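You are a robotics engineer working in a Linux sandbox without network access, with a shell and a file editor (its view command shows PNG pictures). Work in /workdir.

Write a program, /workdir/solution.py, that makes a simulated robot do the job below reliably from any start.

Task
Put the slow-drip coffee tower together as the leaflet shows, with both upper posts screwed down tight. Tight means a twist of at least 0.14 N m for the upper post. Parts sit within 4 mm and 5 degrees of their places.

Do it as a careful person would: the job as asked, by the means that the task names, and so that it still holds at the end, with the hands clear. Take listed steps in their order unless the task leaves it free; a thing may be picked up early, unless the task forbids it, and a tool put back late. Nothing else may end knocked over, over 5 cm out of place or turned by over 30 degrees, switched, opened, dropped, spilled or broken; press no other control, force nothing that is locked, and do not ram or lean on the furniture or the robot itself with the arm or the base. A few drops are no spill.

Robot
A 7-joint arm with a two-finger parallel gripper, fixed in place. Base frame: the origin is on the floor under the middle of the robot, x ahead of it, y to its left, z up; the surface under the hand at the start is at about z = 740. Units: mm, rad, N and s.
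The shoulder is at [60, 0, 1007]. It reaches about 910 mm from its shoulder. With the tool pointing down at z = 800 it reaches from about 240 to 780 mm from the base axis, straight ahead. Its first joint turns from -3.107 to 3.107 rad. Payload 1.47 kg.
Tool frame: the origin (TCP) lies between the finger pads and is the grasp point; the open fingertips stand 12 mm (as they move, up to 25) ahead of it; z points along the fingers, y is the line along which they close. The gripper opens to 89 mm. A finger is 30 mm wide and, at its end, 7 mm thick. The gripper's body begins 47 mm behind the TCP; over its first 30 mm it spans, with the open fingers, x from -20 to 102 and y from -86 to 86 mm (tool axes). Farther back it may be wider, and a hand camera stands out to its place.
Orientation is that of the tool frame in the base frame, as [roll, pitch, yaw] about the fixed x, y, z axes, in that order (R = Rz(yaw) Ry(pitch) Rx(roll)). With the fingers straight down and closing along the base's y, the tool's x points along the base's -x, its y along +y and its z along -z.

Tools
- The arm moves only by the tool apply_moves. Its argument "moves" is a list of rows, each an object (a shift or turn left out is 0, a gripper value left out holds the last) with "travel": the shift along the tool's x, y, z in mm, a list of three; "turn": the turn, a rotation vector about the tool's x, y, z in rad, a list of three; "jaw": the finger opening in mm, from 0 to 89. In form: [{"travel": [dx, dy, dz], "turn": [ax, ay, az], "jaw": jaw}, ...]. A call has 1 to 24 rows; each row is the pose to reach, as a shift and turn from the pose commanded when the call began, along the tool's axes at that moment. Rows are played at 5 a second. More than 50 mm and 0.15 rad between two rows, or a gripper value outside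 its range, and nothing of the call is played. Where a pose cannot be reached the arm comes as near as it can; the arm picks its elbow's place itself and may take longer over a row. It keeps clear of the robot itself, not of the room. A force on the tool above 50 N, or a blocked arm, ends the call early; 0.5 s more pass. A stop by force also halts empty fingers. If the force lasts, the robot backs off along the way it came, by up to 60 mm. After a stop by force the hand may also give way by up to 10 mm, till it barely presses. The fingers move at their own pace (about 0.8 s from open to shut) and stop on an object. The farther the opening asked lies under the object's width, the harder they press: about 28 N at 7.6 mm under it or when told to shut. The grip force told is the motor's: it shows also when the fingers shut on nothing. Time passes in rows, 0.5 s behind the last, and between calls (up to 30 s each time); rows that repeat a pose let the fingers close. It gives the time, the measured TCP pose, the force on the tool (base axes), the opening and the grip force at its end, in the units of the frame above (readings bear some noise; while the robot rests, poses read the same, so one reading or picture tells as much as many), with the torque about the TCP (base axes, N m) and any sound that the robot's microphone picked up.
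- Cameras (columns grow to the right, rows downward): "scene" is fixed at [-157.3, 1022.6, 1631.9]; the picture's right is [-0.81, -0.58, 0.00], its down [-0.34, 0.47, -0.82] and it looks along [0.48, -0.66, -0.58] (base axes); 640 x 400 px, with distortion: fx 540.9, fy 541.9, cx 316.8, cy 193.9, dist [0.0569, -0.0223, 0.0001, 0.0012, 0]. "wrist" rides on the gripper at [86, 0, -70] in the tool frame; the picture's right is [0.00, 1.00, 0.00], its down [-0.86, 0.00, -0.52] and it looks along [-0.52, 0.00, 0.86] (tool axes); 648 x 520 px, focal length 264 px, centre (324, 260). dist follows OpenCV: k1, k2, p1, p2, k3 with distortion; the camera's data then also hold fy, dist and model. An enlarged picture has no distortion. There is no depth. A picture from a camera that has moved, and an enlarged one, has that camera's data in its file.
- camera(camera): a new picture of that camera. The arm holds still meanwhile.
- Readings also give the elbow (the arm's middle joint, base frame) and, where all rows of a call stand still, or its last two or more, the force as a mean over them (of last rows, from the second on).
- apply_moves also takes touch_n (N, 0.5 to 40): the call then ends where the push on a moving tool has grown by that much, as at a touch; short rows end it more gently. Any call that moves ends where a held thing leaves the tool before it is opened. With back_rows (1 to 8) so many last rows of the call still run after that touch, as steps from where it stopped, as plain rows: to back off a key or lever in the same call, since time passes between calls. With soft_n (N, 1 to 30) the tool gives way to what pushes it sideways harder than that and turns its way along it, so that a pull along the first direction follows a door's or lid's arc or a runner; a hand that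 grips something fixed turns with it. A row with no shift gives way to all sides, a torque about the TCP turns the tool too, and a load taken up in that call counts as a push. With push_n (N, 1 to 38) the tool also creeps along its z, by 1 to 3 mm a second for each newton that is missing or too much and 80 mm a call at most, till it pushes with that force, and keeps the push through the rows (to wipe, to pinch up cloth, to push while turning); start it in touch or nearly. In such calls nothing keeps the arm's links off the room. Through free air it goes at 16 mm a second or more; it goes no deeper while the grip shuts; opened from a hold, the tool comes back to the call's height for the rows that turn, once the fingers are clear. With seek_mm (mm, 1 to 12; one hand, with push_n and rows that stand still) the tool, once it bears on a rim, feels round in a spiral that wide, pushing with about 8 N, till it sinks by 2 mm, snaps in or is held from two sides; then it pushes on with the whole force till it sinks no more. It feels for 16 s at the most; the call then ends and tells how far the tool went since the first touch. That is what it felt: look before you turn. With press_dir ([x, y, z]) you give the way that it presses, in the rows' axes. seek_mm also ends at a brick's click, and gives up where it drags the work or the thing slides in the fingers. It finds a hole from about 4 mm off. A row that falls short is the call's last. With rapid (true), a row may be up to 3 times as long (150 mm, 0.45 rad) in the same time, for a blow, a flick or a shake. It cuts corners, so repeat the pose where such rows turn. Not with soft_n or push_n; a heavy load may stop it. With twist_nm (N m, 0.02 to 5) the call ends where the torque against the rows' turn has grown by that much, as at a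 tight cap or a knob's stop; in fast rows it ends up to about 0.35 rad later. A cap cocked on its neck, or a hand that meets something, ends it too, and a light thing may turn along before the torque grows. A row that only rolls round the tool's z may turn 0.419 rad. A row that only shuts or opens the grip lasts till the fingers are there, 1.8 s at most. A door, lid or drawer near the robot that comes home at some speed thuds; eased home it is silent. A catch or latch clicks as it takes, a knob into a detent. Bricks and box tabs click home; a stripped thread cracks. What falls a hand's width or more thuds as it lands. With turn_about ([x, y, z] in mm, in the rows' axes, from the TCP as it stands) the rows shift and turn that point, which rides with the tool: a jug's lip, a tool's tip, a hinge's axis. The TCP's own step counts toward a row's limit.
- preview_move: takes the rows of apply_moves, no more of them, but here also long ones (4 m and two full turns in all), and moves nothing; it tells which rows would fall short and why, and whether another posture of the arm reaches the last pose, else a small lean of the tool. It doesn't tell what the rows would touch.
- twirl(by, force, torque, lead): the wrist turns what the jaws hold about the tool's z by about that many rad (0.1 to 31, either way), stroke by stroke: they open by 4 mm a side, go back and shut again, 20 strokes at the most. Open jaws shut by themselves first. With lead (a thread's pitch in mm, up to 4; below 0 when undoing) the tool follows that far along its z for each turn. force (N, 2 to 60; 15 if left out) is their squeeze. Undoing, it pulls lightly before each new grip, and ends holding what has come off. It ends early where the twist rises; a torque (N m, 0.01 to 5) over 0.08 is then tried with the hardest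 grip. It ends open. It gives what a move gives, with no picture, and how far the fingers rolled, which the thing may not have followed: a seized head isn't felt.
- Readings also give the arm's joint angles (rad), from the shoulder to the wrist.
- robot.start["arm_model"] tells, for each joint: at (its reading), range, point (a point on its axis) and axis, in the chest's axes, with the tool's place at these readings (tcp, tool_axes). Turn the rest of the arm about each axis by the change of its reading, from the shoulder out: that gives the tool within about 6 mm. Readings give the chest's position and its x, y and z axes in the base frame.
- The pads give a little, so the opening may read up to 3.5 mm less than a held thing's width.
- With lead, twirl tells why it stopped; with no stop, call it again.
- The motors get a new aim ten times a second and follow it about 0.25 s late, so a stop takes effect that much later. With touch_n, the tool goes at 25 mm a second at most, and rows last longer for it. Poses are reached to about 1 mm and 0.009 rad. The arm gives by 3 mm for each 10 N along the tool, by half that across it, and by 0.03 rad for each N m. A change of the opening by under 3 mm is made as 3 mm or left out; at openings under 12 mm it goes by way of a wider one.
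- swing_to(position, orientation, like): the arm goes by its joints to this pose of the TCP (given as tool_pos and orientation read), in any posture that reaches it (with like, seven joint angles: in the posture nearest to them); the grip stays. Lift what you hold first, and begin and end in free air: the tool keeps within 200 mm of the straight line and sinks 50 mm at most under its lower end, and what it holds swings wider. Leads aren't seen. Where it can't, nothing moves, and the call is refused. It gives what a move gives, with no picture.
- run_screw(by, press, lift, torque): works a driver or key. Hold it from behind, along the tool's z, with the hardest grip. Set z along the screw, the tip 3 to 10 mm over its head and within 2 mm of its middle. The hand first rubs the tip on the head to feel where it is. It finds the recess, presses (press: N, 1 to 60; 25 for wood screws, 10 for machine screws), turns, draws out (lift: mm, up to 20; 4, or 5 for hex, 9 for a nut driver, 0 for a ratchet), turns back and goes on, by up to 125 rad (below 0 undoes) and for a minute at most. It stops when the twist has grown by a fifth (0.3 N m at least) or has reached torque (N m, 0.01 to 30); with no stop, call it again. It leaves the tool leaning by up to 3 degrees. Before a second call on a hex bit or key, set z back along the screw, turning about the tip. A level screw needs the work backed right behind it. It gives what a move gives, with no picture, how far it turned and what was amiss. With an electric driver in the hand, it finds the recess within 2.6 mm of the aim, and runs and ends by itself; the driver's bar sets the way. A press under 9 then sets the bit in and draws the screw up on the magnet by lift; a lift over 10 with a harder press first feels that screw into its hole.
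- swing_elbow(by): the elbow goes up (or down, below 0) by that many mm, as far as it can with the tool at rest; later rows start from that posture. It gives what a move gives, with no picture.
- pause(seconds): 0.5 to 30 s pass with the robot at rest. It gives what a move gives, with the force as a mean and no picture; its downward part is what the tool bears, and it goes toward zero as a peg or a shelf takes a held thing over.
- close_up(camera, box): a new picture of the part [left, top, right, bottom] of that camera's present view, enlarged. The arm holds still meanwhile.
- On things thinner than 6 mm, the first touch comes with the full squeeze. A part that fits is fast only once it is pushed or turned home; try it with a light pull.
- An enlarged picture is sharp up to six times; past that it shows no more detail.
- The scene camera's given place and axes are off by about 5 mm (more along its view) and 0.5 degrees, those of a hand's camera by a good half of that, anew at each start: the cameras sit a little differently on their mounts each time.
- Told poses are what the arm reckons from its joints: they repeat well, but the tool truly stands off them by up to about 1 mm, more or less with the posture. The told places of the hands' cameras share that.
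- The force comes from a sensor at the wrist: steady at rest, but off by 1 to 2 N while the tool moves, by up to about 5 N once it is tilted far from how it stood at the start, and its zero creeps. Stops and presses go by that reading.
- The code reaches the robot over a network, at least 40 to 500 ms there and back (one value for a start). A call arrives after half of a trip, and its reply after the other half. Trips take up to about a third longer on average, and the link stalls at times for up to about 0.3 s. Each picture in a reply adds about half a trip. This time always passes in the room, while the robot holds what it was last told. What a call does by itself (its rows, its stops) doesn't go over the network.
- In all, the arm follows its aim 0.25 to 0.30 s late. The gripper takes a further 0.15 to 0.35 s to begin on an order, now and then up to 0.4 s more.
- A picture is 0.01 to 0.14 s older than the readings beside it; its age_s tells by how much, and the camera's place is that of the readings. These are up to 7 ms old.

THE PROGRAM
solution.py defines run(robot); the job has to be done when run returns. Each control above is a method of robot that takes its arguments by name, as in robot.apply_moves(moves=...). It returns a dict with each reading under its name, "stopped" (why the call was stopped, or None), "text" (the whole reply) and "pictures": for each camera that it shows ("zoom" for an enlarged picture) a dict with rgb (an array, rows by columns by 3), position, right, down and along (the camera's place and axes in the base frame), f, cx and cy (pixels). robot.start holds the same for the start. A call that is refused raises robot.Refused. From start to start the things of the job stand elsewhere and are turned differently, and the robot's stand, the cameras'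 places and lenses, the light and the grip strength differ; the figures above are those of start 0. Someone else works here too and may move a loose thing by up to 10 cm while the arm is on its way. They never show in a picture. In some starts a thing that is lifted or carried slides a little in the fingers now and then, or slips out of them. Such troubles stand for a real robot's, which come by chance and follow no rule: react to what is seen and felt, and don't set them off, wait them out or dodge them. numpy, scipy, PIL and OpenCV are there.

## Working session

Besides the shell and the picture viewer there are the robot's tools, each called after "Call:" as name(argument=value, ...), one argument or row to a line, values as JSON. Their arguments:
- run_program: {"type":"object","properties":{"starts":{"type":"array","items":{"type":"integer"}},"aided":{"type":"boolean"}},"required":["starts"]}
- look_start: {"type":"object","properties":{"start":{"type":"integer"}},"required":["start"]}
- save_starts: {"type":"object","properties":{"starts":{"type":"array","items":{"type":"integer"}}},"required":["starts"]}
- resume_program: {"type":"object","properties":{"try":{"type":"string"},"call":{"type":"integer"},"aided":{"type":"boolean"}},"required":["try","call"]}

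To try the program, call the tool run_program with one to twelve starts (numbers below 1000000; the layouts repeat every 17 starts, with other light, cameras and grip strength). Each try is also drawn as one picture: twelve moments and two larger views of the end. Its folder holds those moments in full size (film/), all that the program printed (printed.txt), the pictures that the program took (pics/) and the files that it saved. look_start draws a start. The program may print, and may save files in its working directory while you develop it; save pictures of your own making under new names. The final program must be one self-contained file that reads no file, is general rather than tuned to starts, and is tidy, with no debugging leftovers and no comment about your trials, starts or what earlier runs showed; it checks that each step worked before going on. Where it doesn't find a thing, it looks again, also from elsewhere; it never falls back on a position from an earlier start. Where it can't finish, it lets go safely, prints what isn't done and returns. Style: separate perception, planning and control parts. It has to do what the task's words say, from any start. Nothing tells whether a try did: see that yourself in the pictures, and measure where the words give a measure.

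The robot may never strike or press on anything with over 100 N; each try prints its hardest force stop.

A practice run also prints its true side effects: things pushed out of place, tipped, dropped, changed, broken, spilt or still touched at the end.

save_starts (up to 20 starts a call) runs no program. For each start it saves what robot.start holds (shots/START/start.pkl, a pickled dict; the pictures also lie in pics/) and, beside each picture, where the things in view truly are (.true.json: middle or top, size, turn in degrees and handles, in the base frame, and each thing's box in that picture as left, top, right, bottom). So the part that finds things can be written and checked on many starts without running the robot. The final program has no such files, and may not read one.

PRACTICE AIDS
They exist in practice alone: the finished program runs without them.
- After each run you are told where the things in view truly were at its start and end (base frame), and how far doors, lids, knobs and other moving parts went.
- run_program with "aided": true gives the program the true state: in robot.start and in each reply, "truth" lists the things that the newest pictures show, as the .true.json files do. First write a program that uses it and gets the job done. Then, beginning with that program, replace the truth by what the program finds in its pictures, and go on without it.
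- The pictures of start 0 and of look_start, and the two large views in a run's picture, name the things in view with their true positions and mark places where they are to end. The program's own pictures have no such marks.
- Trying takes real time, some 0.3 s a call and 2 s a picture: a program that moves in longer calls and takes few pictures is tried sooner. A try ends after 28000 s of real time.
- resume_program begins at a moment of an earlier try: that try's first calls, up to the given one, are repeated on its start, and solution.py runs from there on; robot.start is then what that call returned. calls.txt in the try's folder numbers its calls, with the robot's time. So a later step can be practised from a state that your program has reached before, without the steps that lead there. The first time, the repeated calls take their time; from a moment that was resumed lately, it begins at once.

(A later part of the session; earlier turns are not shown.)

View /workdir/tmp/a.png

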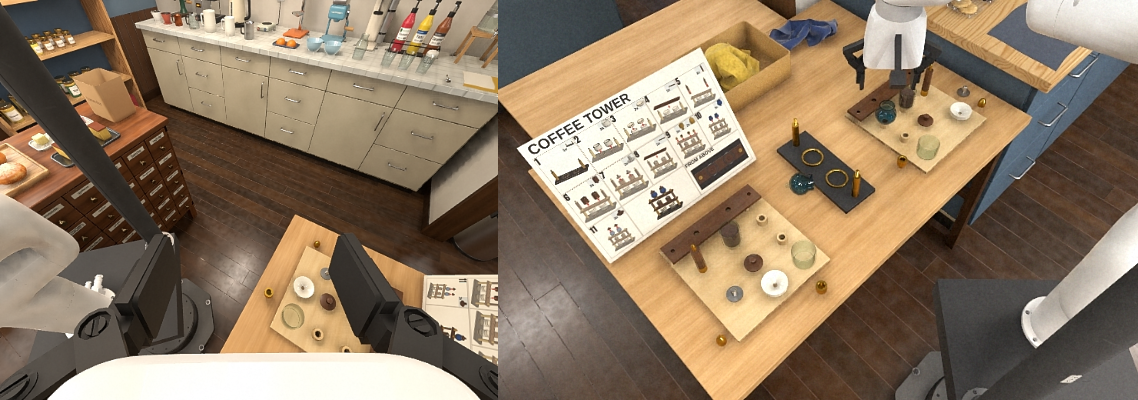

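```bash
cd /workdir && ls && wc -l src/*.py && cat build.py && cat src/1_geometry.py && nproc && free -g
```

```text
build.py
data
debug.py
dev.py
devlib.py
e1.py
e10.py
e11.py
e2.py
e3.py
e4.py
e5.py
e6.py
e7.py
e8.py
e9.py
ed.py
exp.py
exp1.py
fitdev.py
geo
inject.py
mont.py
pics
probe.py
runs
shots
show.sh
solution.py
src
src_015
src_019
start0
t1.py
t10.py
t11.py
t12.py
t13.py
t14.py
t15.py
t16.py
t17.py
t18.py
t19.py
t2.py
t20.py
t21.py
t22.py
t23.py
t24.py
t25.py
t26.py
t27.py
t28.py
t29.py
t3.py
t30.py
t31.py
t32.py
t33.py
t34.py
t4.py
t5.py
t6.py
t7.py
t8.py
t9.py
t_cal.py
t_fing.py
t_geo.py
tmp
   228 src/1_geometry.py
   155 src/2_kit.py
   251 src/3_vision.py
   278 src/4_scene.py
   462 src/5_planning.py
   155 src/6_control.py
   534 src/7_job.py
  2063 total
import glob,sys
s=''.join(open(f).read() for f in sorted(glob.glob('/workdir/src/[0-9]_*.py')))
for extra in sys.argv[1:]: s+=open(extra).read()
open('/workdir/solution.py','w').write(s); print(len(s.splitlines()),'lines')
"""Assembles the slow-drip coffee tower.

Sections: geometry, the kit, perception, planning, control, the job.
Units are mm, rad and N. A pose is a 4 x 4 matrix, in the base frame unless said otherwise.
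"""
from collections import Counter
from contextlib import suppress
from dataclasses import dataclass
from functools import cache, cached_property
from itertools import product

import cv2
import numpy as np
from scipy.spatial.transform import Rotation

# ======================================================================================
# Geometry
# ======================================================================================

X, Y, UP = np.eye(3)


def unit(v):
    return v / (np.linalg.norm(v, axis=-1, keepdims=True) + 1e-12)


def rotation(vector):
    return cv2.Rodrigues(np.asarray(vector, float))[0]


def turn_of(matrix):
    return Rotation.from_matrix(matrix[:3, :3]).as_rotvec()


def pose(position=(0, 0, 0), axes=np.eye(3)):
    result = np.eye(4)
    result[:3, :3], result[:3, 3] = axes, position
    return result


def tool_pose(reply):
    return pose(reply["tool_pos"], Rotation.from_euler("xyz", reply["orientation"]).as_matrix())


def inverse(frame):
    return pose(-frame[:3, 3] @ frame[:3, :3], frame[:3, :3].T)


def turned(vector):
    return pose(axes=rotation(vector))


def shifted(frame, by):
    return pose(frame[:3, 3] + by, frame[:3, :3])


def between(start, end, share):
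    """The pose that share of the way from start to end."""
    turn = rotation(share * turn_of(end @ inverse(start)))
    return pose(start[:3, 3] + share * (end - start)[:3, 3], turn @ start[:3, :3])


def apply(frame, points):
    return points @ frame[:3, :3].T + frame[:3, 3]


def angle_between(a, b):
    return float(np.arccos(np.clip(unit(a) @ unit(b), -1, 1)))


def axes_along(axis):
    """The smallest rotation that takes z to the given axis."""
    hinge = np.cross(UP, axis)
    return rotation((unit(hinge) if np.linalg.norm(hinge) > 1e-6 else X) * angle_between(UP, axis))


def level(angle):
    return np.array([np.cos(angle), np.sin(angle), 0.0])


def heading(vector):
    return float(np.arctan2(vector[1], vector[0]))


def spread(low, high, step):
    """Evenly spaced values from low to high, both included, at most a step apart."""
    return np.linspace(low, high, int(np.ceil((high - low) / step)) + 1)


def lattice(*values):
    return np.stack(np.meshgrid(*values, indexing="ij"), -1).reshape(-1, len(values))


def circle(radius, z, step):
    """Points on a circle round the z axis, with the direction outward and the tangent at each."""
    angles = np.linspace(0, 2 * np.pi, max(10, int(2 * np.pi * radius / step)), endpoint=False)
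    outward = np.c_[np.cos(angles), np.sin(angles), 0 * angles]
    return radius * outward + z * UP, outward, np.cross(UP, outward)


class Lathe:
    """A turned solid, given by its (radius, height) profile, which runs anticlockwise."""

    CELL, MARGIN, CREASE = 0.25, 12.0, np.radians(35)

    def __init__(self, profile, at=(0, 0, 0), clear=False):
        self.profile, self.at, self.clear = np.array(profile, float), np.array(at, float), clear
        self.ahead = np.roll(self.profile, -1, 0)
        self.normals = unit(self.ahead - self.profile)[:, ::-1] * [1, -1]
        self.low = np.array([0, self.profile[:, 1].min() - self.MARGIN])
        self.high = self.profile.max(0) + self.MARGIN
        cells = lattice(*(np.arange(a, b + self.CELL, self.CELL) for a, b in zip(self.low, self.high)))
        distance, inside = np.full(len(cells), np.inf), np.zeros(len(cells), bool)
        for a, b in zip(self.profile, self.ahead):
            if a[0] or b[0]:
                t = np.clip((cells - a) @ (b - a) / ((b - a) @ (b - a)), 0, 1)
                distance = np.minimum(distance, np.linalg.norm(cells - a - t[:, None] * (b - a), axis=1))
                if a[1] != b[1]:
                    t = (cells[:, 1] + 1e-6 - a[1]) / (b[1] - a[1])
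                    inside ^= (t >= 0) & (t < 1) & (cells[:, 0] < a[0] + t * (b[0] - a[0]))
        self.table = np.where(inside, -distance, distance).reshape(len(np.unique(cells[:, 0])), -1)

    def distance(self, points):
        """Signed distance from the surface."""
        local = points - self.at
        radius, z = np.hypot(local[..., 0], local[..., 1]), local[..., 2]
        near_radius, near_z = np.minimum(radius, self.high[0]), np.clip(z, self.low[1], self.high[1])
        cell = (near_radius / self.CELL + 0.5).astype(int), ((near_z - self.low[1]) / self.CELL + 0.5).astype(int)
        return self.table[cell] + 0.8 * np.hypot(radius - near_radius, z - near_z)

    def surface(self, step):
        rings = [a + t * (b - a) for a, b in zip(self.profile, self.ahead) if a[0] or b[0]
                 for t in spread(0, 1, step / np.linalg.norm(b - a))[:-1]]
        return np.vstack([circle(radius, z, step)[0] for radius, z in rings]) + self.at

    def edges(self, eye, step):
        """Contours and creases as seen from the eye: points, tangents, and whether each is a contour."""
        eye = eye - self.at
        found = []
        for (radius, z), (next_radius, next_z), before, after in zip(
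                self.profile, self.ahead, np.roll(self.normals, 1, 0), self.normals):
            if radius == 0:
                continue
            points, outward, tangents = circle(radius, z, step)
            sight = np.c_[outward @ eye - radius, np.full(len(points), eye[2] - z)]
            contour = (sight @ before) * (sight @ after) < 0
            keep = contour | (before @ after < np.cos(self.CREASE))
            found.append((points[keep], tangents[keep], contour[keep]))
            if abs(after[0]) < 1e-6:
                continue
            cosine = (radius - after[1] * (eye[2] - z) / after[0]) / (np.hypot(*eye[:2]) + 1e-9)
            for side in (-1, 1) if abs(cosine) < 1 else ():
                out = level(heading(eye) + side * np.arccos(cosine))
                start, run = radius * out + z * UP, (next_radius - radius) * out + (next_z - z) * UP
                count = int(np.ceil(np.linalg.norm(np.cross(run, unit(eye - start))) / step))
                t = (np.arange(count)[:, None] + 0.5) / max(count, 1)
                found.append((start + t * run, np.tile(unit(run), (count, 1)), np.ones(count, bool)))
        points, tangents, contour = map(np.concatenate, zip(*found))
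        return points + self.at, tangents, contour


class Block:
    """A box between two corners; its top face may show round holes, given as (x, y, radius)."""

    clear = False

    def __init__(self, low, high, holes=()):
        self.low, self.high, self.holes = np.array(low, float), np.array(high, float), holes

    def distance(self, points):
        beyond = np.maximum(self.low - points, points - self.high)
        return np.linalg.norm(np.maximum(beyond, 0), axis=-1) + np.minimum(beyond.max(-1), 0)

    def surface(self, step):
        points = lattice(*(spread(a, b, step) for a, b in zip(self.low, self.high)))
        return points[((points == self.low) | (points == self.high)).any(1)]

    def edges(self, eye, step):
        found = []
        facing = eye < self.low, eye > self.high
        for along, first, second in product(range(3), range(2), range(2)):
            i, j = (along + 1) % 3, (along + 2) % 3
            if facing[first][i] or facing[second][j]:
                values = spread(self.low[along], self.high[along], 2 * step)[1:-1]
                points = np.zeros((len(values), 3))
                points[:, along] = values
                points[:, i], points[:, j] = (self.low, self.high)[first][i], (self.low, self.high)[second][j]
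                contour = np.full(len(values), facing[first][i] != facing[second][j])
                found.append((points, np.tile(np.eye(3)[along], (len(values), 1)), contour))
        for x, y, radius in self.holes:
            points, _, tangents = circle(radius, self.high[2], step / 2)
            found.append((points + [x, y, 0], tangents, np.ones(len(points), bool)))
        return tuple(map(np.concatenate, zip(*found)))


class Shape:
    """A rigid union of solids."""

    def __init__(self, *solids, step=3.0):
        self.solids = solids
        self.pieces = [solid.surface(step) for solid in solids]
        self.points = np.vstack(self.pieces)
        self.middle = (self.points.min(0) + self.points.max(0)) / 2
        self.radius = np.linalg.norm(self.points - self.middle, axis=1).max()

    def distance(self, points):
        return np.min([solid.distance(points) for solid in self.solids], 0)

    def hides(self, points, eye, glass_too=False):
        """Which points have one of the solids between them and the eye."""
        rays = unit(eye - points)
        nearest = np.maximum(((self.middle - points) * rays).sum(1) - self.radius, 0)
        steps = np.r_[0.8, 1.6, np.arange(2.8, min(2 * self.radius, 130), 2.5)]
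        samples = points[:, None] + (nearest[:, None] + steps)[..., None] * rays[:, None]
        hidden = np.zeros(len(points), bool)
        for solid in self.solids:
            if glass_too or not solid.clear:
                hidden |= solid.distance(samples).min(1) < -0.25
        return hidden

    def edges(self, eye, step):
        """The edges that show from the eye: points, tangents, and how plainly each should show."""
        points, tangents, contour = map(np.concatenate, zip(*(s.edges(eye, step) for s in self.solids)))
        weights = np.where(contour, 1.0, 0.5) * ~self.hides(points, eye)
        if any(solid.clear for solid in self.solids):
            weights *= np.where(self.hides(points, eye, glass_too=True), 0.4, 1.0)
        keep = weights > 0
        return points[keep], tangents[keep], weights[keep]
2
               total        used        free      shared  buff/cache   available
Mem:               3           0           3           0           0           3
Swap:              0           0           0
```

```bash
cd /workdir && cat src/2_*.py
```

```text
# ======================================================================================
# The kit and the hand
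# ======================================================================================

PLATE, LOWER_POST, UPPER_POST, STUD, SHELF_THICKNESS = 12.0, 85.0, 85.0, 21.0, 8.0
LOWER_SHELF_TOP = LOWER_POST + SHELF_THICKNESS
UPPER_SHELF_TOP = LOWER_SHELF_TOP + UPPER_POST + SHELF_THICKNESS
POST_PITCH, BREWER_PITCH = 108.0, 45.0
BOARD_TOP, RAIL_TOP, HOLDER_TOP = 10.0, 18.0, 28.0
HOLDERS, PEG = [(0, -73), (85, -73), (85, -143)], (-85, -73)    # on a board, from the middle of its shelf


@dataclass(frozen=True, eq=False)
class Kind:
    """A kind of part. Its frame lies in the middle of its foot, with z up its axis."""

    name: str
    shape: Shape
    colour: str
    grips: tuple = ()               # where the fingers may take it: (width, from this height, to this height)
    entry: float = 0.0              # how far it and its seat overlap once it is home
    round: bool = True
    spout: bool = False
    rests: tuple = (0, BOARD_TOP)   # how high above the table its foot may be when it stands upright
    rights_from: float = 0.0        # the tilt, in degrees, from which it falls back on its foot


def lathe(*profile, clear=False):
    return Shape(Lathe(profile, clear=clear), step=2.0)


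def spouted(name, shape, colour, grips, spout):
    return Kind(name, shape, colour, grips, spout, spout=True, rests=(0, BOARD_TOP, HOLDER_TOP - spout))


def post_profile(radius, foot, shoulder):
    top = shoulder + STUD
    return [(0, foot), (radius, foot), (radius, shoulder), (4, shoulder), (4, top - 2.5), (2.7, top), (0, top)]


def in_pairs(profile, pitch):
    return [Lathe(profile, side * pitch * X) for side in (-1, 1)]


def base_solids():
    ring = [(23, PLATE), (28, PLATE), (28, PLATE + 6), (24.5, PLATE + 6), (23, PLATE + 4)]
    return [Block((-129.7, -49.7, 0.5), (129.7, 49.7, PLATE - 0.5)),
            *in_pairs(post_profile(9, PLATE, LOWER_POST), POST_PITCH), *in_pairs(ring, BREWER_PITCH)]


def shelf_shape():
    holes = [(side * x, 0, radius) for side in (-1, 1) for x, radius in ((POST_PITCH, 4.75), (BREWER_PITCH, 6.5))]
    return Shape(Block((-125, -25, 0), (125, 25, SHELF_THICKNESS), holes))


def board_shape(hand):
    """A parts board with its rails and holders; its frame lies on the table under the middle of its shelf."""
    holder = [(6.5, BOARD_TOP), (12, BOARD_TOP), (12, HOLDER_TOP), (6.5, HOLDER_TOP)]
    return Shape(Block((-130, -248, 0), (130, 32, BOARD_TOP)),
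                 *(Block((x - 4, -28, BOARD_TOP), (x + 4, 28, RAIL_TOP)) for x in (-80, 80)),
                 *(Lathe(holder, (hand * x, y, 0)) for x, y in HOLDERS))


BASE = Kind("base", Shape(*base_solids()), "slate", round=False, rests=(0,))
STAND = Kind("stand", Shape(*in_pairs(post_profile(10, LOWER_SHELF_TOP, LOWER_SHELF_TOP + UPPER_POST), POST_PITCH),
                            Block((-125, -25, LOWER_POST), (125, 25, LOWER_SHELF_TOP)), *base_solids()),
             "slate", round=False, rests=(0,))
BOARDS = {Kind("board", board_shape(hand), "wood", round=False, rests=(0,)): hand for hand in (-1, 1)}
SHELF = Kind("shelf", shelf_shape(), "walnut", ((50, 0, SHELF_THICKNESS),), STUD, round=False,
             rests=(0, BOARD_TOP, RAIL_TOP))
POST = Kind("post", lathe(*post_profile(10, 0, UPPER_POST)), "walnut", ((20, 40, UPPER_POST),), 12)
SERVER = Kind("server", lathe((0, 0), (22, 0), (22, 6.5), (27, 11), (27, 45), (24, 45), (24, 11), (0, 11), clear=True),
              "glass", ((54, 11, 45),), 6, rights_from=35)
FUNNEL = Kind("funnel", lathe((5, 0), (21, 0), (23, 2.5), (23, 7), (28, 7), (28, 18), (5, 4)),
              "white", ((56, 7, 18),), 7, rights_from=70)
SPREADER = Kind("spreader", lathe((0, 0), (16.8, 0), (17.8, 1.5), (17.8, 5), (6, 5), (6, 24.6), (4.6, 26), (0, 26)),
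                "steel", ((12, 5, 25), (35.6, 1.5, 5)), 12, rights_from=50)
FINIAL = Kind("finial", lathe((5.6, 0), (10, 0), (10, 12.3), (7.3, 19.6), (2, 25), (0, 25), (0, 14), (4.6, 14), (4.6, 1.5)),
              "brass", ((20, 0, 12.5),), 13, rights_from=30)
LID = Kind("lid", lathe((0, 0), (13.8, 0), (16, 3), (16, 7), (21, 7), (21, 10), (13, 13), (6, 13), (7.5, 16), (7.5, 26),
                        (5.5, 28), (0, 28)), "walnut", ((15, 16, 26), (42, 7, 10)), 7, rights_from=65)
CYLINDER = spouted("cylinder", Shape(
    Lathe([(0, 0), (4, 0), (6, 3), (6, 16), (22, 16), (22, 68), (19, 68), (19, 19), (0, 19)], clear=True),
    Lathe([(0, 19), (19, 19), (19, 56), (0, 56)]), step=2.0), "grounds", ((44, 16, 68),), 16)
VALVE = spouted("valve", lathe((0, 0), (4, 0), (6, 3), (6, 16), (12.2, 16), (12.3, 34), (7.9, 34), (6.6, 32.2), (6.5, 21),
                               (0, 21)), "brass", ((24.6, 18, 34),), 16)
GLOBE = spouted("globe", lathe((0, 0), (4, 0), (6, 3), (6, 12), (12, 12), (21, 19), (26.4, 28), (28, 38), (25.6, 48),
                               (20, 56), (20, 68), (17, 68), (17, 55), (24, 38), (10, 15), (0, 15)),
                "teal", ((40, 56, 68), (56, 30, 44)), 12)
PARTS = (SHELF, POST, GLOBE, FUNNEL, LID, CYLINDER, SERVER, SPREADER, VALVE, FINIAL)    # the plainest to see first


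@dataclass(frozen=True, eq=False)
class Step:
    """One part of the leaflet: where its foot goes in the base's frame, and the step whose part bears it."""

    kind: Kind
    along: float
    height: float
    support: "Step" = None


def leaflet():
    """The steps in the leaflet's order."""
    def pair(kind, pitch, height, supports=(None, None)):
        return [Step(kind, side * pitch, height, support) for side, support in zip((-1, 1), supports)]

    servers = pair(SERVER, BREWER_PITCH, PLATE)
    funnels = pair(FUNNEL, BREWER_PITCH, PLATE + 45 - FUNNEL.entry, servers)
    lower_shelf = [Step(SHELF, 0, LOWER_POST)]
    posts = pair(POST, POST_PITCH, LOWER_SHELF_TOP)
    cylinders = pair(CYLINDER, BREWER_PITCH, LOWER_SHELF_TOP - CYLINDER.entry, 2 * lower_shelf)
    spreaders = pair(SPREADER, BREWER_PITCH, cylinders[0].height + 56, cylinders)
    upper_shelf = [Step(SHELF, 0, LOWER_SHELF_TOP + UPPER_POST)]
    valves = pair(VALVE, BREWER_PITCH, UPPER_SHELF_TOP - VALVE.entry, 2 * upper_shelf)
    finials = pair(FINIAL, POST_PITCH, UPPER_SHELF_TOP, posts)
    globes = pair(GLOBE, BREWER_PITCH, valves[0].height + 34 - GLOBE.entry, valves)
    lids = pair(LID, BREWER_PITCH, globes[0].height + 68 - LID.entry, globes)
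    return servers + funnels + lower_shelf + posts + cylinders + spreaders + upper_shelf + valves + finials + globes + lids


WIDEST_OPENING = 89.0


def fingertip(opening):
    """How far the fingertips stand ahead of the TCP: each finger swings on a 55 mm link."""
    return np.sqrt(55.0 ** 2 - (opening / 2 - 9) ** 2) - 30


def finger_blocks(opening):
    """Plate, backing and knuckle of both fingers, in the tool frame."""
    layers = [(15, 0, 7, -40, 0), (8, 7, 14, -42, -8.3), (13, 2, 26, -62, -38)]
    tip, blocks = fingertip(opening), []
    for side, (half, inner, outer, back, front) in product((-1, 1), layers):
        near, far = sorted(side * (opening / 2 + y) for y in (inner, outer))
        blocks.append(Block((-half, near, tip + back), (half, far, tip + front)))
    return blocks


def body_blocks(opening):
    """Linkage, palm, housing, camera with its strut, connector and wrist, in the tool frame."""
    links = 58 + 29 * opening / WIDEST_OPENING
    return [Block((-14, -links, -95), (14, links, -42)), Block((-24, -46, -75), (24, 46, -46)),
            Block((-41, -54, -140), (41, 54, -62)), Block((68, -17, -100), (108, 17, -54)),
            Block((30, -17, -135), (95, 17, -82)), Block((-62, -22, -115), (-35, 22, -76)),
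            Block((-50, -50, -215), (50, 50, -135))]


@cache
def hand_points(*openings):
    """Points on the hand, with its fingers at each of these openings."""
    return np.vstack([block.surface(3.0) for opening in openings for block in finger_blocks(opening)]
                     + [block.surface(8.0) for block in body_blocks(max(openings))])
```

```bash
cd /workdir && cat src/3_*.py
```

```text
# ======================================================================================
# Perception: pictures, and fitting shapes to them
# ======================================================================================

OPPONENTS = np.float32([[0, 1.5, 0], [1, -1.5, -1], [0, 0, 1]]) / 2    # light to brightness, redness, blueness
COLOURS = {                                                             # the ranges of those three, beside the table's
    "wood": [(-0.55, 0.5), (-0.17, 0.2), (-0.15, 0.1)], "glass": [(-0.5, 0.5), (-0.3, 0.2), (-0.15, 0.12)],
    "white": [(0.05, 2), (-0.45, -0.1), (0.13, 0.45)], "steel": [(-0.6, 2), (-0.45, -0.08), (0.14, 0.45)],
    "slate": [(-2, -0.45), (-0.42, -0.1), (0.18, 0.45)], "grounds": [(-1.5, -0.35), (-0.15, 0.08), (0.06, 0.26)],
    "walnut": [(-1.5, -0.3), (0.03, 0.33), (-0.08, 0.2)], "teal": [(-2, 0.3), (-2, -0.33), (0, 0.6)],
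    "brass": [(-2, 2), (-0.4, 0.7), (-2, -0.2)]}


@dataclass(eq=False)
class Thing:
    """Something that has been found, with how well the pictures bore it out."""

    kind: Kind
    frame: np.ndarray
    score: float = 0.0

    @property
    def middle(self):
        return apply(self.frame, self.kind.shape.middle)

    @property
    def axis(self):
        return self.frame[:3, 2]

    @property
    def points(self):
        return apply(self.frame, self.kind.shape.points)

    @property
    def probes(self):
        """A few points on the upper half."""
        points = self.points[::len(self.kind.shape.points) // 80]
        return points[points[:, 2] >= np.median(points[:, 2])]

    @property
    def pieces(self):
        return [apply(self.frame, piece[::3]) for piece in self.kind.shape.pieces]

    def turned(self, turn):
        """The thing turned about its middle."""
        return Thing(self.kind, pose(self.middle, turn) @ shifted(self.frame, -self.middle))

    def distance(self, points):
        return self.kind.shape.distance(apply(inverse(self.frame), points))

    def hides(self, points, eye, glass_too=False):
        local, eye = apply(inverse(self.frame), points), apply(inverse(self.frame), eye)
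        shape, hidden = self.kind.shape, np.zeros(len(points), bool)
        rays, offsets = unit(eye - local), shape.middle - local
        passing = (np.linalg.norm(np.cross(offsets, rays), axis=1) < shape.radius) & (
            (offsets * rays).sum(1) > -shape.radius)
        if passing.any():
            hidden[passing] = shape.hides(local[passing], eye, glass_too)
        return hidden


def camera_pose(picture):
    left, _, right = np.linalg.svd(np.c_[picture["right"], picture["down"], picture["along"]])
    return pose(picture["position"], left @ right)


def sample(image, pixels):
    pixels = pixels.astype(np.float32)
    return cv2.remap(image, pixels[..., 0], pixels[..., 1], cv2.INTER_LINEAR, borderMode=cv2.BORDER_REPLICATE)


class Sight:
    """Where things fall in a picture of the hand camera, and which of them show."""

    def __init__(self, frame, focal, centre, size, tool, opening):
        self.focal, self.centre, self.size, self.tool, self.opening = focal, centre, size, tool, opening
        self.stand_at(frame)

    def stand_at(self, frame):
        self.frame, self.eye = frame, frame[:3, 3]
        self.unmasked = np.ones(self.size[::-1], np.uint8)
        for block in finger_blocks(self.opening) + body_blocks(self.opening)[:2]:
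            self.paint_out(self.unmasked, apply(self.tool, lattice(*zip(block.low - 0.8, block.high + 0.8))))

    def paint_out(self, image, points):
        cv2.fillConvexPoly(image, cv2.convexHull(self.project(points).astype(np.int32)), 0)

    def mask(self, thing):
        for piece in thing.pieces:
            self.paint_out(self.unmasked, thing.middle + 1.05 * (piece - thing.middle))

    def depth(self, points):
        return (points - self.eye) @ self.frame[:3, 2]

    def project(self, points):
        local = (points - self.eye) @ self.frame[:3, :3]
        return self.centre + self.focal * local[..., :2] / np.maximum(local[..., 2:], 5)

    def cells(self, pixels):
        """Row and column indices, kept inside the picture."""
        whole = np.clip(pixels + 0.5, 0, self.size - 1).astype(int)
        return whole[..., 1], whole[..., 0]

    def shows(self, points, others=()):
        pixels = self.project(points)
        shown = ((pixels > 4) & (pixels < self.size - 5)).all(-1) & (self.unmasked[self.cells(pixels)] > 0)
        for other in others:
            shown[shown] = ~other.hides(points[shown], self.eye)
        return shown

    def outline(self, thing, count, others=()):
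        """About so many points on the thing's edges that should show: points, tangents and weights."""
        shape = thing.kind.shape
        step = max(8 * shape.radius / count, 2.5 * self.depth(thing.middle) / self.focal)
        points, tangents, weights = shape.edges(apply(inverse(thing.frame), self.eye), step)
        points, tangents = apply(thing.frame, points), tangents @ thing.frame[:3, :3].T
        shown = self.shows(points, others)
        return points[shown], tangents[shown], weights[shown]


class View(Sight):
    """A picture from the hand camera; scale is its pixels per mm at the spot that it was aimed at."""

    def __init__(self, picture, mount, correction, opening, aim):
        self.told, self.aim, self.tints = camera_pose(picture), aim, {}
        self.light = cv2.GaussianBlur((picture["rgb"].astype(np.float32) + 20) ** 2, (0, 0), 0.8)
        super().__init__(self.told @ correction, picture["f"], np.array([picture["cx"], picture["cy"]]) - 0.5,
                         np.array(self.light.shape[1::-1]), self.told @ inverse(mount), opening)
        self.scale = self.focal / self.depth(aim)

    @cached_property
    def tones(self):
        return np.log(self.light) @ OPPONENTS

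    def tint(self, colour, table_tone):
        """How much each pixel looks like that colour, from 0 to 1; glass is greener than the wood round it."""
        if colour not in self.tints:
            tones, (low, high) = self.tones - table_tone, np.float32(COLOURS[colour]).T
            tint = np.clip(np.minimum(tones - low, high - tones) / np.float32([0.2, 0.06, 0.06]) + 0.5, 0, 1).min(2)
            if colour == "glass":
                round_about = cv2.GaussianBlur(tones[..., 1] * tint, (0, 0), 30 * self.scale)
                round_about /= cv2.GaussianBlur(tint, (0, 0), 30 * self.scale) + 1e-3
                tint *= np.clip((round_about - tones[..., 1]) / 0.06, 0, 1)
            self.tints = {colour: tint * self.unmasked}
        return self.tints[colour]

    @cached_property
    def grain(self):
        """The direction of the edges near each pixel as a complex number of twice its angle, up to 1 in size."""
        slope = (cv2.Sobel(self.tones, -1, 1, 0) + 1j * cv2.Sobel(self.tones, -1, 0, 1)) / 8
        moments = np.dstack([(slope ** 2).sum(2).real, (slope ** 2).sum(2).imag, (np.abs(slope) ** 2).sum(2)])
        along, across, energy = cv2.split(cv2.GaussianBlur(moments, (0, 0), max(1.0, 0.9 * self.scale)))
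        return -(along + 1j * across) / (energy + 0.0004 / max(1.0, self.scale)) * self.unmasked

    def offsets(self, points, tangents, reach):
        """Seeks an edge within reach of each point: the way across, how far off in mm, and how sure that is."""
        if not len(points):
            return np.zeros((0, 3)), np.zeros(0), np.zeros(0)
        across, pixels = unit(np.cross(tangents, points - self.eye)), self.project(points)
        along = unit(self.project(points + 0.1 * tangents) - pixels)
        normal = along[:, ::-1] * [1, -1]
        scale = ((self.project(points + 0.1 * across) - pixels) * normal).sum(1) / 0.1
        span = max(reach * np.median(np.abs(scale)), 2.0)
        steps = np.arange(-np.ceil(span) - 2, np.ceil(span) + 2.1, 0.5)
        line = pixels[:, None] + steps[:, None] * normal[:, None]
        light = sum(sample(self.light, line + beside * along[:, None]) for beside in (-2, 0, 2))
        tones = light / light.mean(1, keepdims=True) @ OPPONENTS
        slope, steps = np.linalg.norm(tones[:, 4:] - tones[:, :-4], axis=2), steps[3:-3]
        before, here, after = slope[:, :-2], slope[:, 1:-1], slope[:, 2:]
        sure = here ** 2 / (here ** 2 + 0.04 ** 2) * ((here > before) & (here >= after))
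        best = np.arange(len(points)), (sure * here ** 0.25 * np.exp(-2 * (steps / span) ** 2)).argmax(1)
        between = (before - after)[best] / np.minimum((before - 2 * here + after)[best], -1e-9)
        return across, (steps[best[1]] + 0.25 * np.clip(between, -1, 1)) / scale, sure[best]


def robust_step(slopes, offsets, weights, reach, stiffness, strain):
    """The change that best explains the offsets, against springs of the given stiffness and present strain."""
    change = np.zeros(len(strain))
    for _ in range(4):
        trust = weights / (1 + (3 * (offsets - slopes @ change) / reach) ** 2)
        change = np.linalg.solve((slopes.T * trust) @ slopes + stiffness,
                                 (slopes.T * trust) @ offsets - stiffness @ strain)
    return change


def leeway(shift=(20, 20, 20), turn=(0.5, 0.5, 0.5), axes=np.eye(3)):
    """The stiffness that holds a fit to its first guess, from how far it may shift and turn along these axes."""
    both = np.kron(np.eye(2), axes)
    return both @ np.diag(np.r_[shift, turn] ** -2.0) @ both.T


FREE = leeway()
STANDING = leeway(turn=(1e-4, 1e-4, 0.5))
LEVEL = leeway((4, 4, 1), (1e-4, 1e-4, 0.02))
RESTING = leeway((20, 20, 0.2), (1e-4, 1e-4, 0.5))
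FIXED = leeway((0.3, 0.3, 0.3), (1e-4, 1e-4, 1e-4))


def refine(guess, views, stiffness=FREE, others=(), reaches=(3, 2, 1.5, 1)):
    """Moves a thing until its edges lie on those in the pictures; its score is the share of them that then do."""
    thing = Thing(guess.kind, guess.frame)
    for reach in reaches:
        rows = []
        for view in views:
            points, tangents, weights = view.outline(thing, 120 if thing.kind.round else 200, others)
            across, offsets, sure = view.offsets(points, tangents, reach)
            blur = max(0.35, 0.7 * view.depth(thing.middle) / view.focal)
            rows.append((np.c_[across, np.cross(points - thing.middle, across)], offsets, sure, weights,
                         np.full(len(points), blur)))
        slopes, offsets, sure, weights, blur = map(np.concatenate, zip(*rows))
        strain = np.r_[thing.middle - guess.middle, turn_of(thing.frame @ inverse(guess.frame))]
        change = robust_step(slopes, offsets, 0.1 * sure * weights / blur ** 2, reach, stiffness, strain)
        thing.frame = shifted(thing.turned(rotation(change[3:])).frame, change[:3])
        close = np.exp(-0.5 * ((offsets - slopes @ change) / blur) ** 2)
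        thing.score = float((weights * sure * close).sum() / (weights.sum() + 10))
    return thing


def sweep(guess, views, shifts, others=(), tints=None):
    """Tries a thing at all these shifts and gives the best; tints are the views' maps of its colour."""
    total, weight = np.zeros(len(shifts)), 5.0
    inside = guess.points[::max(1, len(guess.kind.shape.points) // 30)]
    for index, view in enumerate(views):
        points, tangents, weights = view.outline(guess, 40, others)
        pixels = view.project(points)
        direction = unit(view.project(points + 0.1 * tangents) - pixels) @ [1, -1j]
        moves = (view.project(guess.middle + shifts) - view.project(guess.middle))[:, None]
        total += (view.grain[view.cells(pixels + moves)] @ (weights * direction ** 2).astype(np.complex64)).real
        if tints:
            total += 0.5 * weights.sum() * tints[index][view.cells(view.project(inside) + moves)].mean(1)
        weight += weights.sum()
    return Thing(guess.kind, shifted(guess.frame, shifts[total.argmax()]), total.max() / weight)


def refit_in_hand(held, view):
    """Where a held thing is now: about where it was, unless the picture shows that it has slid or turned."""
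    axes, grip = view.tool[:3, :3], view.tool[:3, 3] + fingertip(view.opening) / 2 * view.tool[:3, 2]
    ray = unit(held.middle - view.eye)
    snug = leeway((0.7, 0.5, 0.05), (0.005, 0.02, 0.005), np.c_[np.cross(axes[:, 1], ray), axes[:, 1], ray])
    fit = refine(held, [view], snug, (), (3, 2, 1, 0.7))
    shifts, guesses = lattice(spread(-18, 18, 1.2), [0], spread(-2, 2, 2)) @ axes.T, []
    for pitch, slide in product(np.arange(-4, 5) * 0.12, np.arange(-10, 26, 5)):
        frame = pose(grip + slide * axes[:, 2], rotation(pitch * axes[:, 1])) @ shifted(held.frame, -grip)
        guesses.append(sweep(Thing(held.kind, frame), [view], shifts))
    guesses.sort(key=lambda guess: -guess.score)
    loose = leeway((5, 0.5, 5), (0.005, 0.2, 0.005), axes)
    slid = max((refine(guess, [view], loose, (), (3, 2, 1.5, 1, 0.7)) for guess in [fit] + guesses[:3]),
               key=lambda thing: thing.score)
    return slid if slid.score > fit.score + 0.1 else fit
```

```bash
cd /workdir && cat src/4_*.py
```

```text
# ======================================================================================
# Perception: finding things on the table
# ======================================================================================

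NOMINAL_TABLE = 740.0
NEIGHBOURS_HEIGHT = 125.0               # furniture beside the table is taken to rise so far above it
LEAFLET_SLOPE, LEAFLET_HEIGHT = 1.5, 260.0
FOUND, PLAINLY_FOUND = 0.40, 0.55       # scores of a fit
CLOSE_REACHES = (4, 3, 2, 1, 0.7)
PLAN_CELL = 4.5
FLOOR_PLAN = PLAN_CELL * lattice(np.arange(-20, 240), np.arange(-170, 220), [0.0]).reshape(260, 390, 3)


def best_of(things):
    return max(things, key=lambda thing: thing.score)


def disc(radius):
    return cv2.getStructuringElement(cv2.MORPH_ELLIPSE, (2 * round(radius) + 1,) * 2)


def all_round(tilt, step):
    """Rotations that tilt the z axis so far, in directions about a step apart."""
    count = max(1, int(np.ceil(2 * np.pi * np.sin(tilt) / step - 0.01)))
    return [axes_along(np.sin(tilt) * level(2 * np.pi * k / count) + np.cos(tilt) * UP) for k in range(count)]


@cache
def attitudes_of(kind):
    """The ways in which a thing may lie, in groups, each with how likely it is."""
    if not kind.round:
        groups = {(0,): 1.0, (-0.4, -0.2, 0.2, 0.4): 0.25} if kind.grips else {(0,): 1.0}
        return [([rotation(yaw * UP) @ rotation(roll * X) for roll, yaw in product(rolls, np.arange(0, np.pi, 0.04))], odds)
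                for rolls, odds in groups.items()]
    groups = {(0,): 1.0, (15, 30): 0.3, (45, 60, 75, 90, 105): 0.25, (125, 150, 180): 0.1}
    step = min(0.27, 8 / kind.shape.radius)
    return [([axes for tilt in np.radians(tilts) for axes in all_round(tilt, step)], odds) for tilts, odds in groups.items()]


def stood_up(thing, foot):
    """The thing set upright on the spot, with its foot at that height."""
    axes = np.eye(3) if thing.kind.round else rotation(heading(thing.frame[:3, 0]) * UP)
    offset = axes @ thing.kind.shape.middle
    return Thing(thing.kind, pose([*(thing.middle - offset)[:2], foot], axes))


def nearest_views(views, thing, others=()):
    """The four best of the views that show a good part of a thing."""
    views = [view for view in views if view.shows(thing.probes, others).mean() > 0.3]
    return sorted(views, key=lambda view: np.linalg.norm(view.aim - thing.middle))[:4]


def right_way_round(fit, views, others):
    """The fit or, if it is lying and the pictures bear that out better, the thing end over end."""
    if abs(fit.axis[2]) > 0.7:
        return fit
    other = fit.turned(rotation(np.pi * unit(np.cross(UP, fit.axis))))
    slides = spread(-0.5, 0.5, 1.5 / fit.kind.shape.radius)[:, None] * fit.kind.shape.radius * fit.axis
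    other = refine(sweep(other, views, slides, others), views, FREE, others, CLOSE_REACHES)
    return other if other.score > fit.score + 0.03 else fit


def refit(thing, views, others, stiffness=FREE):
    """A thing refitted near where it was, and upright unless the pictures speak against that."""
    stiffness = stiffness if thing.kind.grips else LEVEL
    seen = refine(thing, views, stiffness, others, CLOSE_REACHES)
    if seen.score < PLAINLY_FOUND:
        yaws = (0,) if stiffness is not FREE or thing.kind.round and thing.axis[2] > 0.99 else (0, -0.08, 0.08, -0.16, 0.16)
        shifts = lattice(*2 * [spread(-8, 8, 1.5)], [0])
        nearby = best_of([sweep(thing.turned(rotation(yaw * UP)), views, shifts, others) for yaw in yaws])
        seen = max(seen, refine(nearby, views, stiffness, others, CLOSE_REACHES[1:]),
                   key=lambda fit: fit.score + 0.05 * (fit is seen))
    if stiffness is not FREE or seen.axis[2] < np.cos(0.12):
        return right_way_round(seen, views, others)
    upright = refine(seen.turned(axes_along(seen.axis).T), views, STANDING, others, CLOSE_REACHES[-3:])
    return upright if upright.score > seen.score - 0.06 else seen


def bears_out(seen, thing):
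    """Whether a fit is good enough; one that stays where the thing was needs less to go on."""
    return seen.score > FOUND * (0.75 if np.linalg.norm(seen.points - thing.points, axis=1).max() < 3.5 else 1)


def measure(thing, views, others, stiffness):
    """A thing refitted from close views; None if one that should show it there doesn't."""
    views = [view for view in views if view.outline(thing, 120, others)[2].sum() > 15]
    if not views:
        return None
    seen = refit(thing, views, others, stiffness)
    scores = [refine(seen, [view], FIXED, others, (1,)).score for view in views]
    return seen if bears_out(seen, thing) and min(scores) > 0.5 * FOUND else None


def confirm(thing, views, others):
    """Refits a thing in place if these views show it well; tells whether it is still there."""
    views = nearest_views(views, thing, others)
    if len(views) < 2:
        return True
    seen = refit(thing, views, others)
    if not bears_out(seen, thing):
        return False
    thing.frame, thing.score = seen.frame, seen.score
    return True


def calibrate(base, views, felt_height=None):
    """Finds how the camera sits on its mount, and the base's pose, from pictures of the base from all round."""
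    base, correction, stiffness = Thing(base.kind, base.frame), np.eye(4), 1e-3 * np.eye(10)
    if felt_height:
        base.frame, stiffness[2, 2] = stood_up(base, felt_height).frame, 1e9
    for reach in (9, 6, 4, 3, 2, 1.5, 1, 1):
        rows = []
        for view in views:
            view.stand_at(view.told @ correction)
            points, tangents, weights = view.outline(base, 300)
            across, offsets, sure = view.offsets(points, tangents, reach)
            rows.append((np.c_[across, np.cross(points - base.middle, across)[:, 2], -across @ view.frame[:3, :3],
                               np.cross(across, points - view.eye) @ view.frame[:3, :3]], offsets, sure * weights))
        slopes, offsets, weights = map(np.concatenate, zip(*rows))
        change = robust_step(slopes, offsets, weights, reach, stiffness, np.zeros(10))
        base.frame = pose(base.frame[:3, 3] + change[:3], rotation(change[3] * UP) @ base.frame[:3, :3])
        correction = correction @ pose(change[4:7], rotation(change[7:]))
    for view in views:
        view.stand_at(view.told @ correction)
    return base, correction


class Table:
    """The table top as the views show it, and the search for things on it."""

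    def __init__(self, views):
        self.height, self.refuted = NOMINAL_TABLE, []
        ahead = FLOOR_PLAN[(np.abs(np.linalg.norm(FLOOR_PLAN, axis=2) - 550) < 130)] + self.height * UP
        tones = np.vstack([view.tones[view.cells(view.project(ahead[view.shows(ahead)]))] for view in views])
        self.tone = np.median(tones[tones[:, 0] > np.percentile(tones[:, 0], 90) - 0.4], 0)
        self.trace(views)

    def plan_of(self, colour, views, height=0.0, area=None, others=()):
        """The colour's share in each cell of the floor plan at that height, and how many views show the cell."""
        area = np.ones(FLOOR_PLAN.shape[:2], bool) if area is None else area
        points = FLOOR_PLAN[area] + (self.height + height) * UP
        share, count = np.zeros((2, *area.shape), np.float32)
        for view in views:
            tint, shown = view.tint(colour, self.tone).copy(), view.shows(points)
            for other in others:
                for piece in other.pieces:
                    view.paint_out(tint, piece)
            share[area] += tint[view.cells(view.project(points))] * shown
            count[area] += shown
        return share / np.maximum(count, 1), count

    def trace(self, views):
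        """Outlines the table top, and the leaflet that stands at its back."""
        wood = cv2.morphologyEx(np.uint8(self.plan_of("wood", views)[0] > 0.7), cv2.MORPH_OPEN, disc(2))
        outline = max(cv2.findContours(wood, cv2.RETR_EXTERNAL, cv2.CHAIN_APPROX_SIMPLE)[0], key=cv2.contourArea)
        hull = cv2.approxPolyDP(cv2.convexHull(outline), 1.0, True)
        self.top = cv2.fillConvexPoly(np.zeros_like(wood), hull, 1) > 0
        corners = FLOOR_PLAN[hull[:, 0, 1], hull[:, 0, 0]]
        sides = np.roll(corners, -1, 0) - corners
        front = np.argmax(np.linalg.norm(sides, axis=1) / np.linalg.norm(corners + sides / 2, axis=1))
        self.back = unit(np.cross(sides[front], UP))
        self.back *= np.sign(self.back @ corners[front])
        robot = np.int32([[np.argmin(np.abs(FLOOR_PLAN[0, :, 1])) + k, 0] for k in (-60, 60)])[:, None]
        free = cv2.fillConvexPoly(np.zeros_like(wood), cv2.convexHull(np.vstack([hull, robot])), 1)
        self.surroundings = NEIGHBOURS_HEIGHT * (1.0 - cv2.dilate(free, disc(2)))
        paper = cv2.morphologyEx(np.uint8(self.plan_of("steel", views)[0] > 0.5), cv2.MORPH_CLOSE, disc(2))
        depth, side = FLOOR_PLAN @ self.back, FLOOR_PLAN @ np.cross(UP, self.back)
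        for blob in cv2.findContours(paper, cv2.RETR_EXTERNAL, cv2.CHAIN_APPROX_NONE)[0]:
            cells = blob[:, 0, 1], blob[:, 0, 0]
            if np.ptp(side[cells]) > 100 and depth[cells].min() > corners[front] @ self.back + 250:
                ramp = np.clip(LEAFLET_SLOPE * (depth - depth[cells].min() + 6), 0, LEAFLET_HEIGHT)
                ramp *= (side > side[cells].min() - 15) & (side < side[cells].max() + 15)
                self.surroundings = np.maximum(self.surroundings, ramp)

    def zones(self):
        """Circles, as (middle, radius), that together cover the table as far as the arm reaches."""
        cells = FLOOR_PLAN[self.top & (self.surroundings < 15) & (np.linalg.norm(FLOOR_PLAN, axis=2) < 880)]
        strips = np.array_split(cells[np.argsort(cells @ np.cross(UP, self.back))], 4)
        halves = [half for strip in strips for half in np.array_split(strip[np.argsort(strip @ self.back)], 2)]
        return [(half.mean(0), 200) for half in halves]

    def outline_seeds(self, kind, views, others):
        """Spots where the outline of an upright thing of that kind meets edges, each with its votes."""
        area, fits = self.top & (self.surroundings < 15), []
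        shifts = lattice(*2 * [spread(-5 * PLAN_CELL, 5 * PLAN_CELL, 2.5)], (0, BOARD_TOP / 2, BOARD_TOP))
        for spot in FLOOR_PLAN[::10, ::10][area[::10, ::10]]:
            guess = Thing(kind, pose(spot + self.height * UP))
            fits.append(sweep(guess, nearest_views(views, guess), shifts))
        return [(fit.middle * [1, 1, 0], fit.score) for fit in fits
                if fit.score > 0.1 and all(other.distance(fit.middle) > 15 for other in others)]

    def colour_seeds(self, kind, views, others):
        """Spots that have the colour of that kind of thing, each with its votes."""
        size = min(kind.shape.radius, 28 if kind.round else np.inf) / PLAN_CELL
        area, votes = self.top & (self.surroundings < 15), np.zeros(self.top.shape, np.float32)
        for height in {kind.shape.middle[2] * kind.round + 5, 15}:
            share, seen = self.plan_of(kind.colour, views, height, area, others)
            votes = np.maximum(votes, cv2.GaussianBlur(share ** 2 * np.minimum(seen / 2, 1), (0, 0), 0.45 * size))
        peaks = (votes == cv2.dilate(votes, disc(0.6 * size))) & (votes > 0.02)
        return list(zip(FLOOR_PLAN[peaks], votes[peaks]))

    def seeds(self, kind, count, views, others):
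        """The likeliest spots for that kind of thing: so many by its colour and, for glass, as many by its outline."""
        backdrops = (*BOARDS, BASE) if kind.colour != "grounds" else BOARDS
        others, seeds = [other for other in others if other.kind not in backdrops], []
        for seeder in [self.outline_seeds] * (kind.colour == "glass") + [self.colour_seeds]:
            enough = len(seeds) + count
            for spot, votes in sorted(seeder(kind, views, others), key=lambda seed: -seed[1]):
                if len(seeds) < enough and all(np.linalg.norm(spot - known) > 10 for known, _ in seeds):
                    seeds.append((spot, votes))
        return seeds

    def search(self, kind, spot, views, attitudes, others):
        """The best fit near a spot, from first guesses in these attitudes."""
        floor = spot[2] - 4 if spot[2] > self.height + 25 else self.height
        spot, span = np.r_[spot[:2], floor + 20], 8 + 0.22 * kind.shape.radius
        others = [other for other in others if other.distance(spot) < 150]
        views = sorted(views, key=lambda view: np.linalg.norm(view.aim - spot) - 1e4 * view.shows(spot[None])[0])[:4]
        step = max(2.5, 1.8 / np.mean([view.scale for view in views]), span / 12)
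        tints, guesses = [view.tint(kind.colour, self.tone) for view in views], []
        for axes in attitudes:
            rests = kind.rests if axes[2, 2] > 0.999 else (0, 3.5, 7, 10, 14, 18)
            guess = Thing(kind, pose(axes=axes))
            guess.frame = shifted(guess.frame, [*(spot - guess.middle)[:2], floor - guess.points[:, 2].min()])
            shifts = lattice(spread(-span, span, step), spread(-span, span, step), rests)
            guesses.append(sweep(guess, views, shifts, others if len(attitudes) == 1 else (), tints))
        guesses.sort(key=lambda guess: -guess.score)
        fits = [refine(guess, views, FREE if kind.grips else STANDING, others, (1.5 * step, step, 1.5, 1))
                for guess in guesses[:4] if guess is guesses[0] or guess.score > 0.8 * guesses[0].score]
        fits = [self.settled(right_way_round(fit, views, others), views, others) for fit in fits]
        return best_of([self.judged(fit, views, others) for fit in fits])

    def settled(self, fit, views, others):
        """The fit, or the thing upright on what is under it where the pictures bear that out about as well."""
        options = [fit]
        for rest in fit.kind.rests:
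            if fit.axis[2] > 0.97 and abs(fit.frame[2, 3] - self.height - rest) < 5:
                options.append(refine(stood_up(fit, self.height + rest), views, RESTING, others, (2, 1)))
                options[-1].score += 0.04
        return best_of(options)

    def judged(self, fit, views, others):
        """The fit, marked down where its colour is wrong, it was barely seen or it could not lie so."""
        inside = fit.points[::7]
        shown = [view.shows(inside, others) for view in views]
        shares = [view.tint(fit.kind.colour, self.tone)[view.cells(view.project(inside))][seen]
                  for view, seen in zip(views, shown)]
        fit.score *= min(1.0, 0.4 + 2 * np.concatenate(shares + [[0]]).mean())
        gaps = [fit.points[:, 2] - self.height] + [other.distance(fit.points) for other in others]
        doubts = [sum(seen.mean() > 0.3 for seen in shown) < 2,
                  fit.kind.round and min(gap.min() for gap in gaps) > 3,
                  any(np.mean(gap < -2.5) > 0.03 for gap in gaps),
                  any(np.linalg.norm(other.middle - fit.middle) < 12 for other in others)]
        doubts += [other.kind is fit.kind and np.abs(other.points - fit.points).mean() < 3 for other in self.refuted]
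        fit.score *= 0.65 ** sum(doubts)
        return fit

    def find(self, kind, wanted, views, others, hints=()):
        """Up to so many things of that kind, apart from those that are known; the hints are tried first."""
        seeds, found = [(hint, 1.0) for hint in hints] + self.seeds(kind, 2 * wanted + 4, views, others), []
        for (spot, _), (attitudes, _) in sorted(product(seeds, attitudes_of(kind)), key=lambda at: -at[0][1] * at[1][1]):
            plain = [thing for thing in found if thing.score > PLAINLY_FOUND]
            if len(plain) >= wanted:
                break
            if not any(np.linalg.norm((thing.middle - spot)[:2]) < kind.shape.radius * 0.7 for thing in plain):
                fit = self.search(kind, spot, views, attitudes, others)
                rivals = [thing for thing in found if np.mean(thing.distance(fit.points) < 1.5) > 0.1]
                if fit.score > max([FOUND] + [rival.score for rival in rivals]):
                    found = [thing for thing in found if thing not in rivals] + [fit]
        return sorted(found, key=lambda thing: -thing.score)[:wanted]

    def board_under(self, shelf, views):
        """The parts board that a shelf lies on."""
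        along = shelf.frame[:3, 0] * np.sign(shelf.frame[:3, 1] @ self.back)
        frame = pose([*shelf.frame[:2, 3], self.height], rotation(heading(along) * UP))
        return best_of([refine(Thing(kind, frame), views, RESTING, [shelf]) for kind in BOARDS])
```

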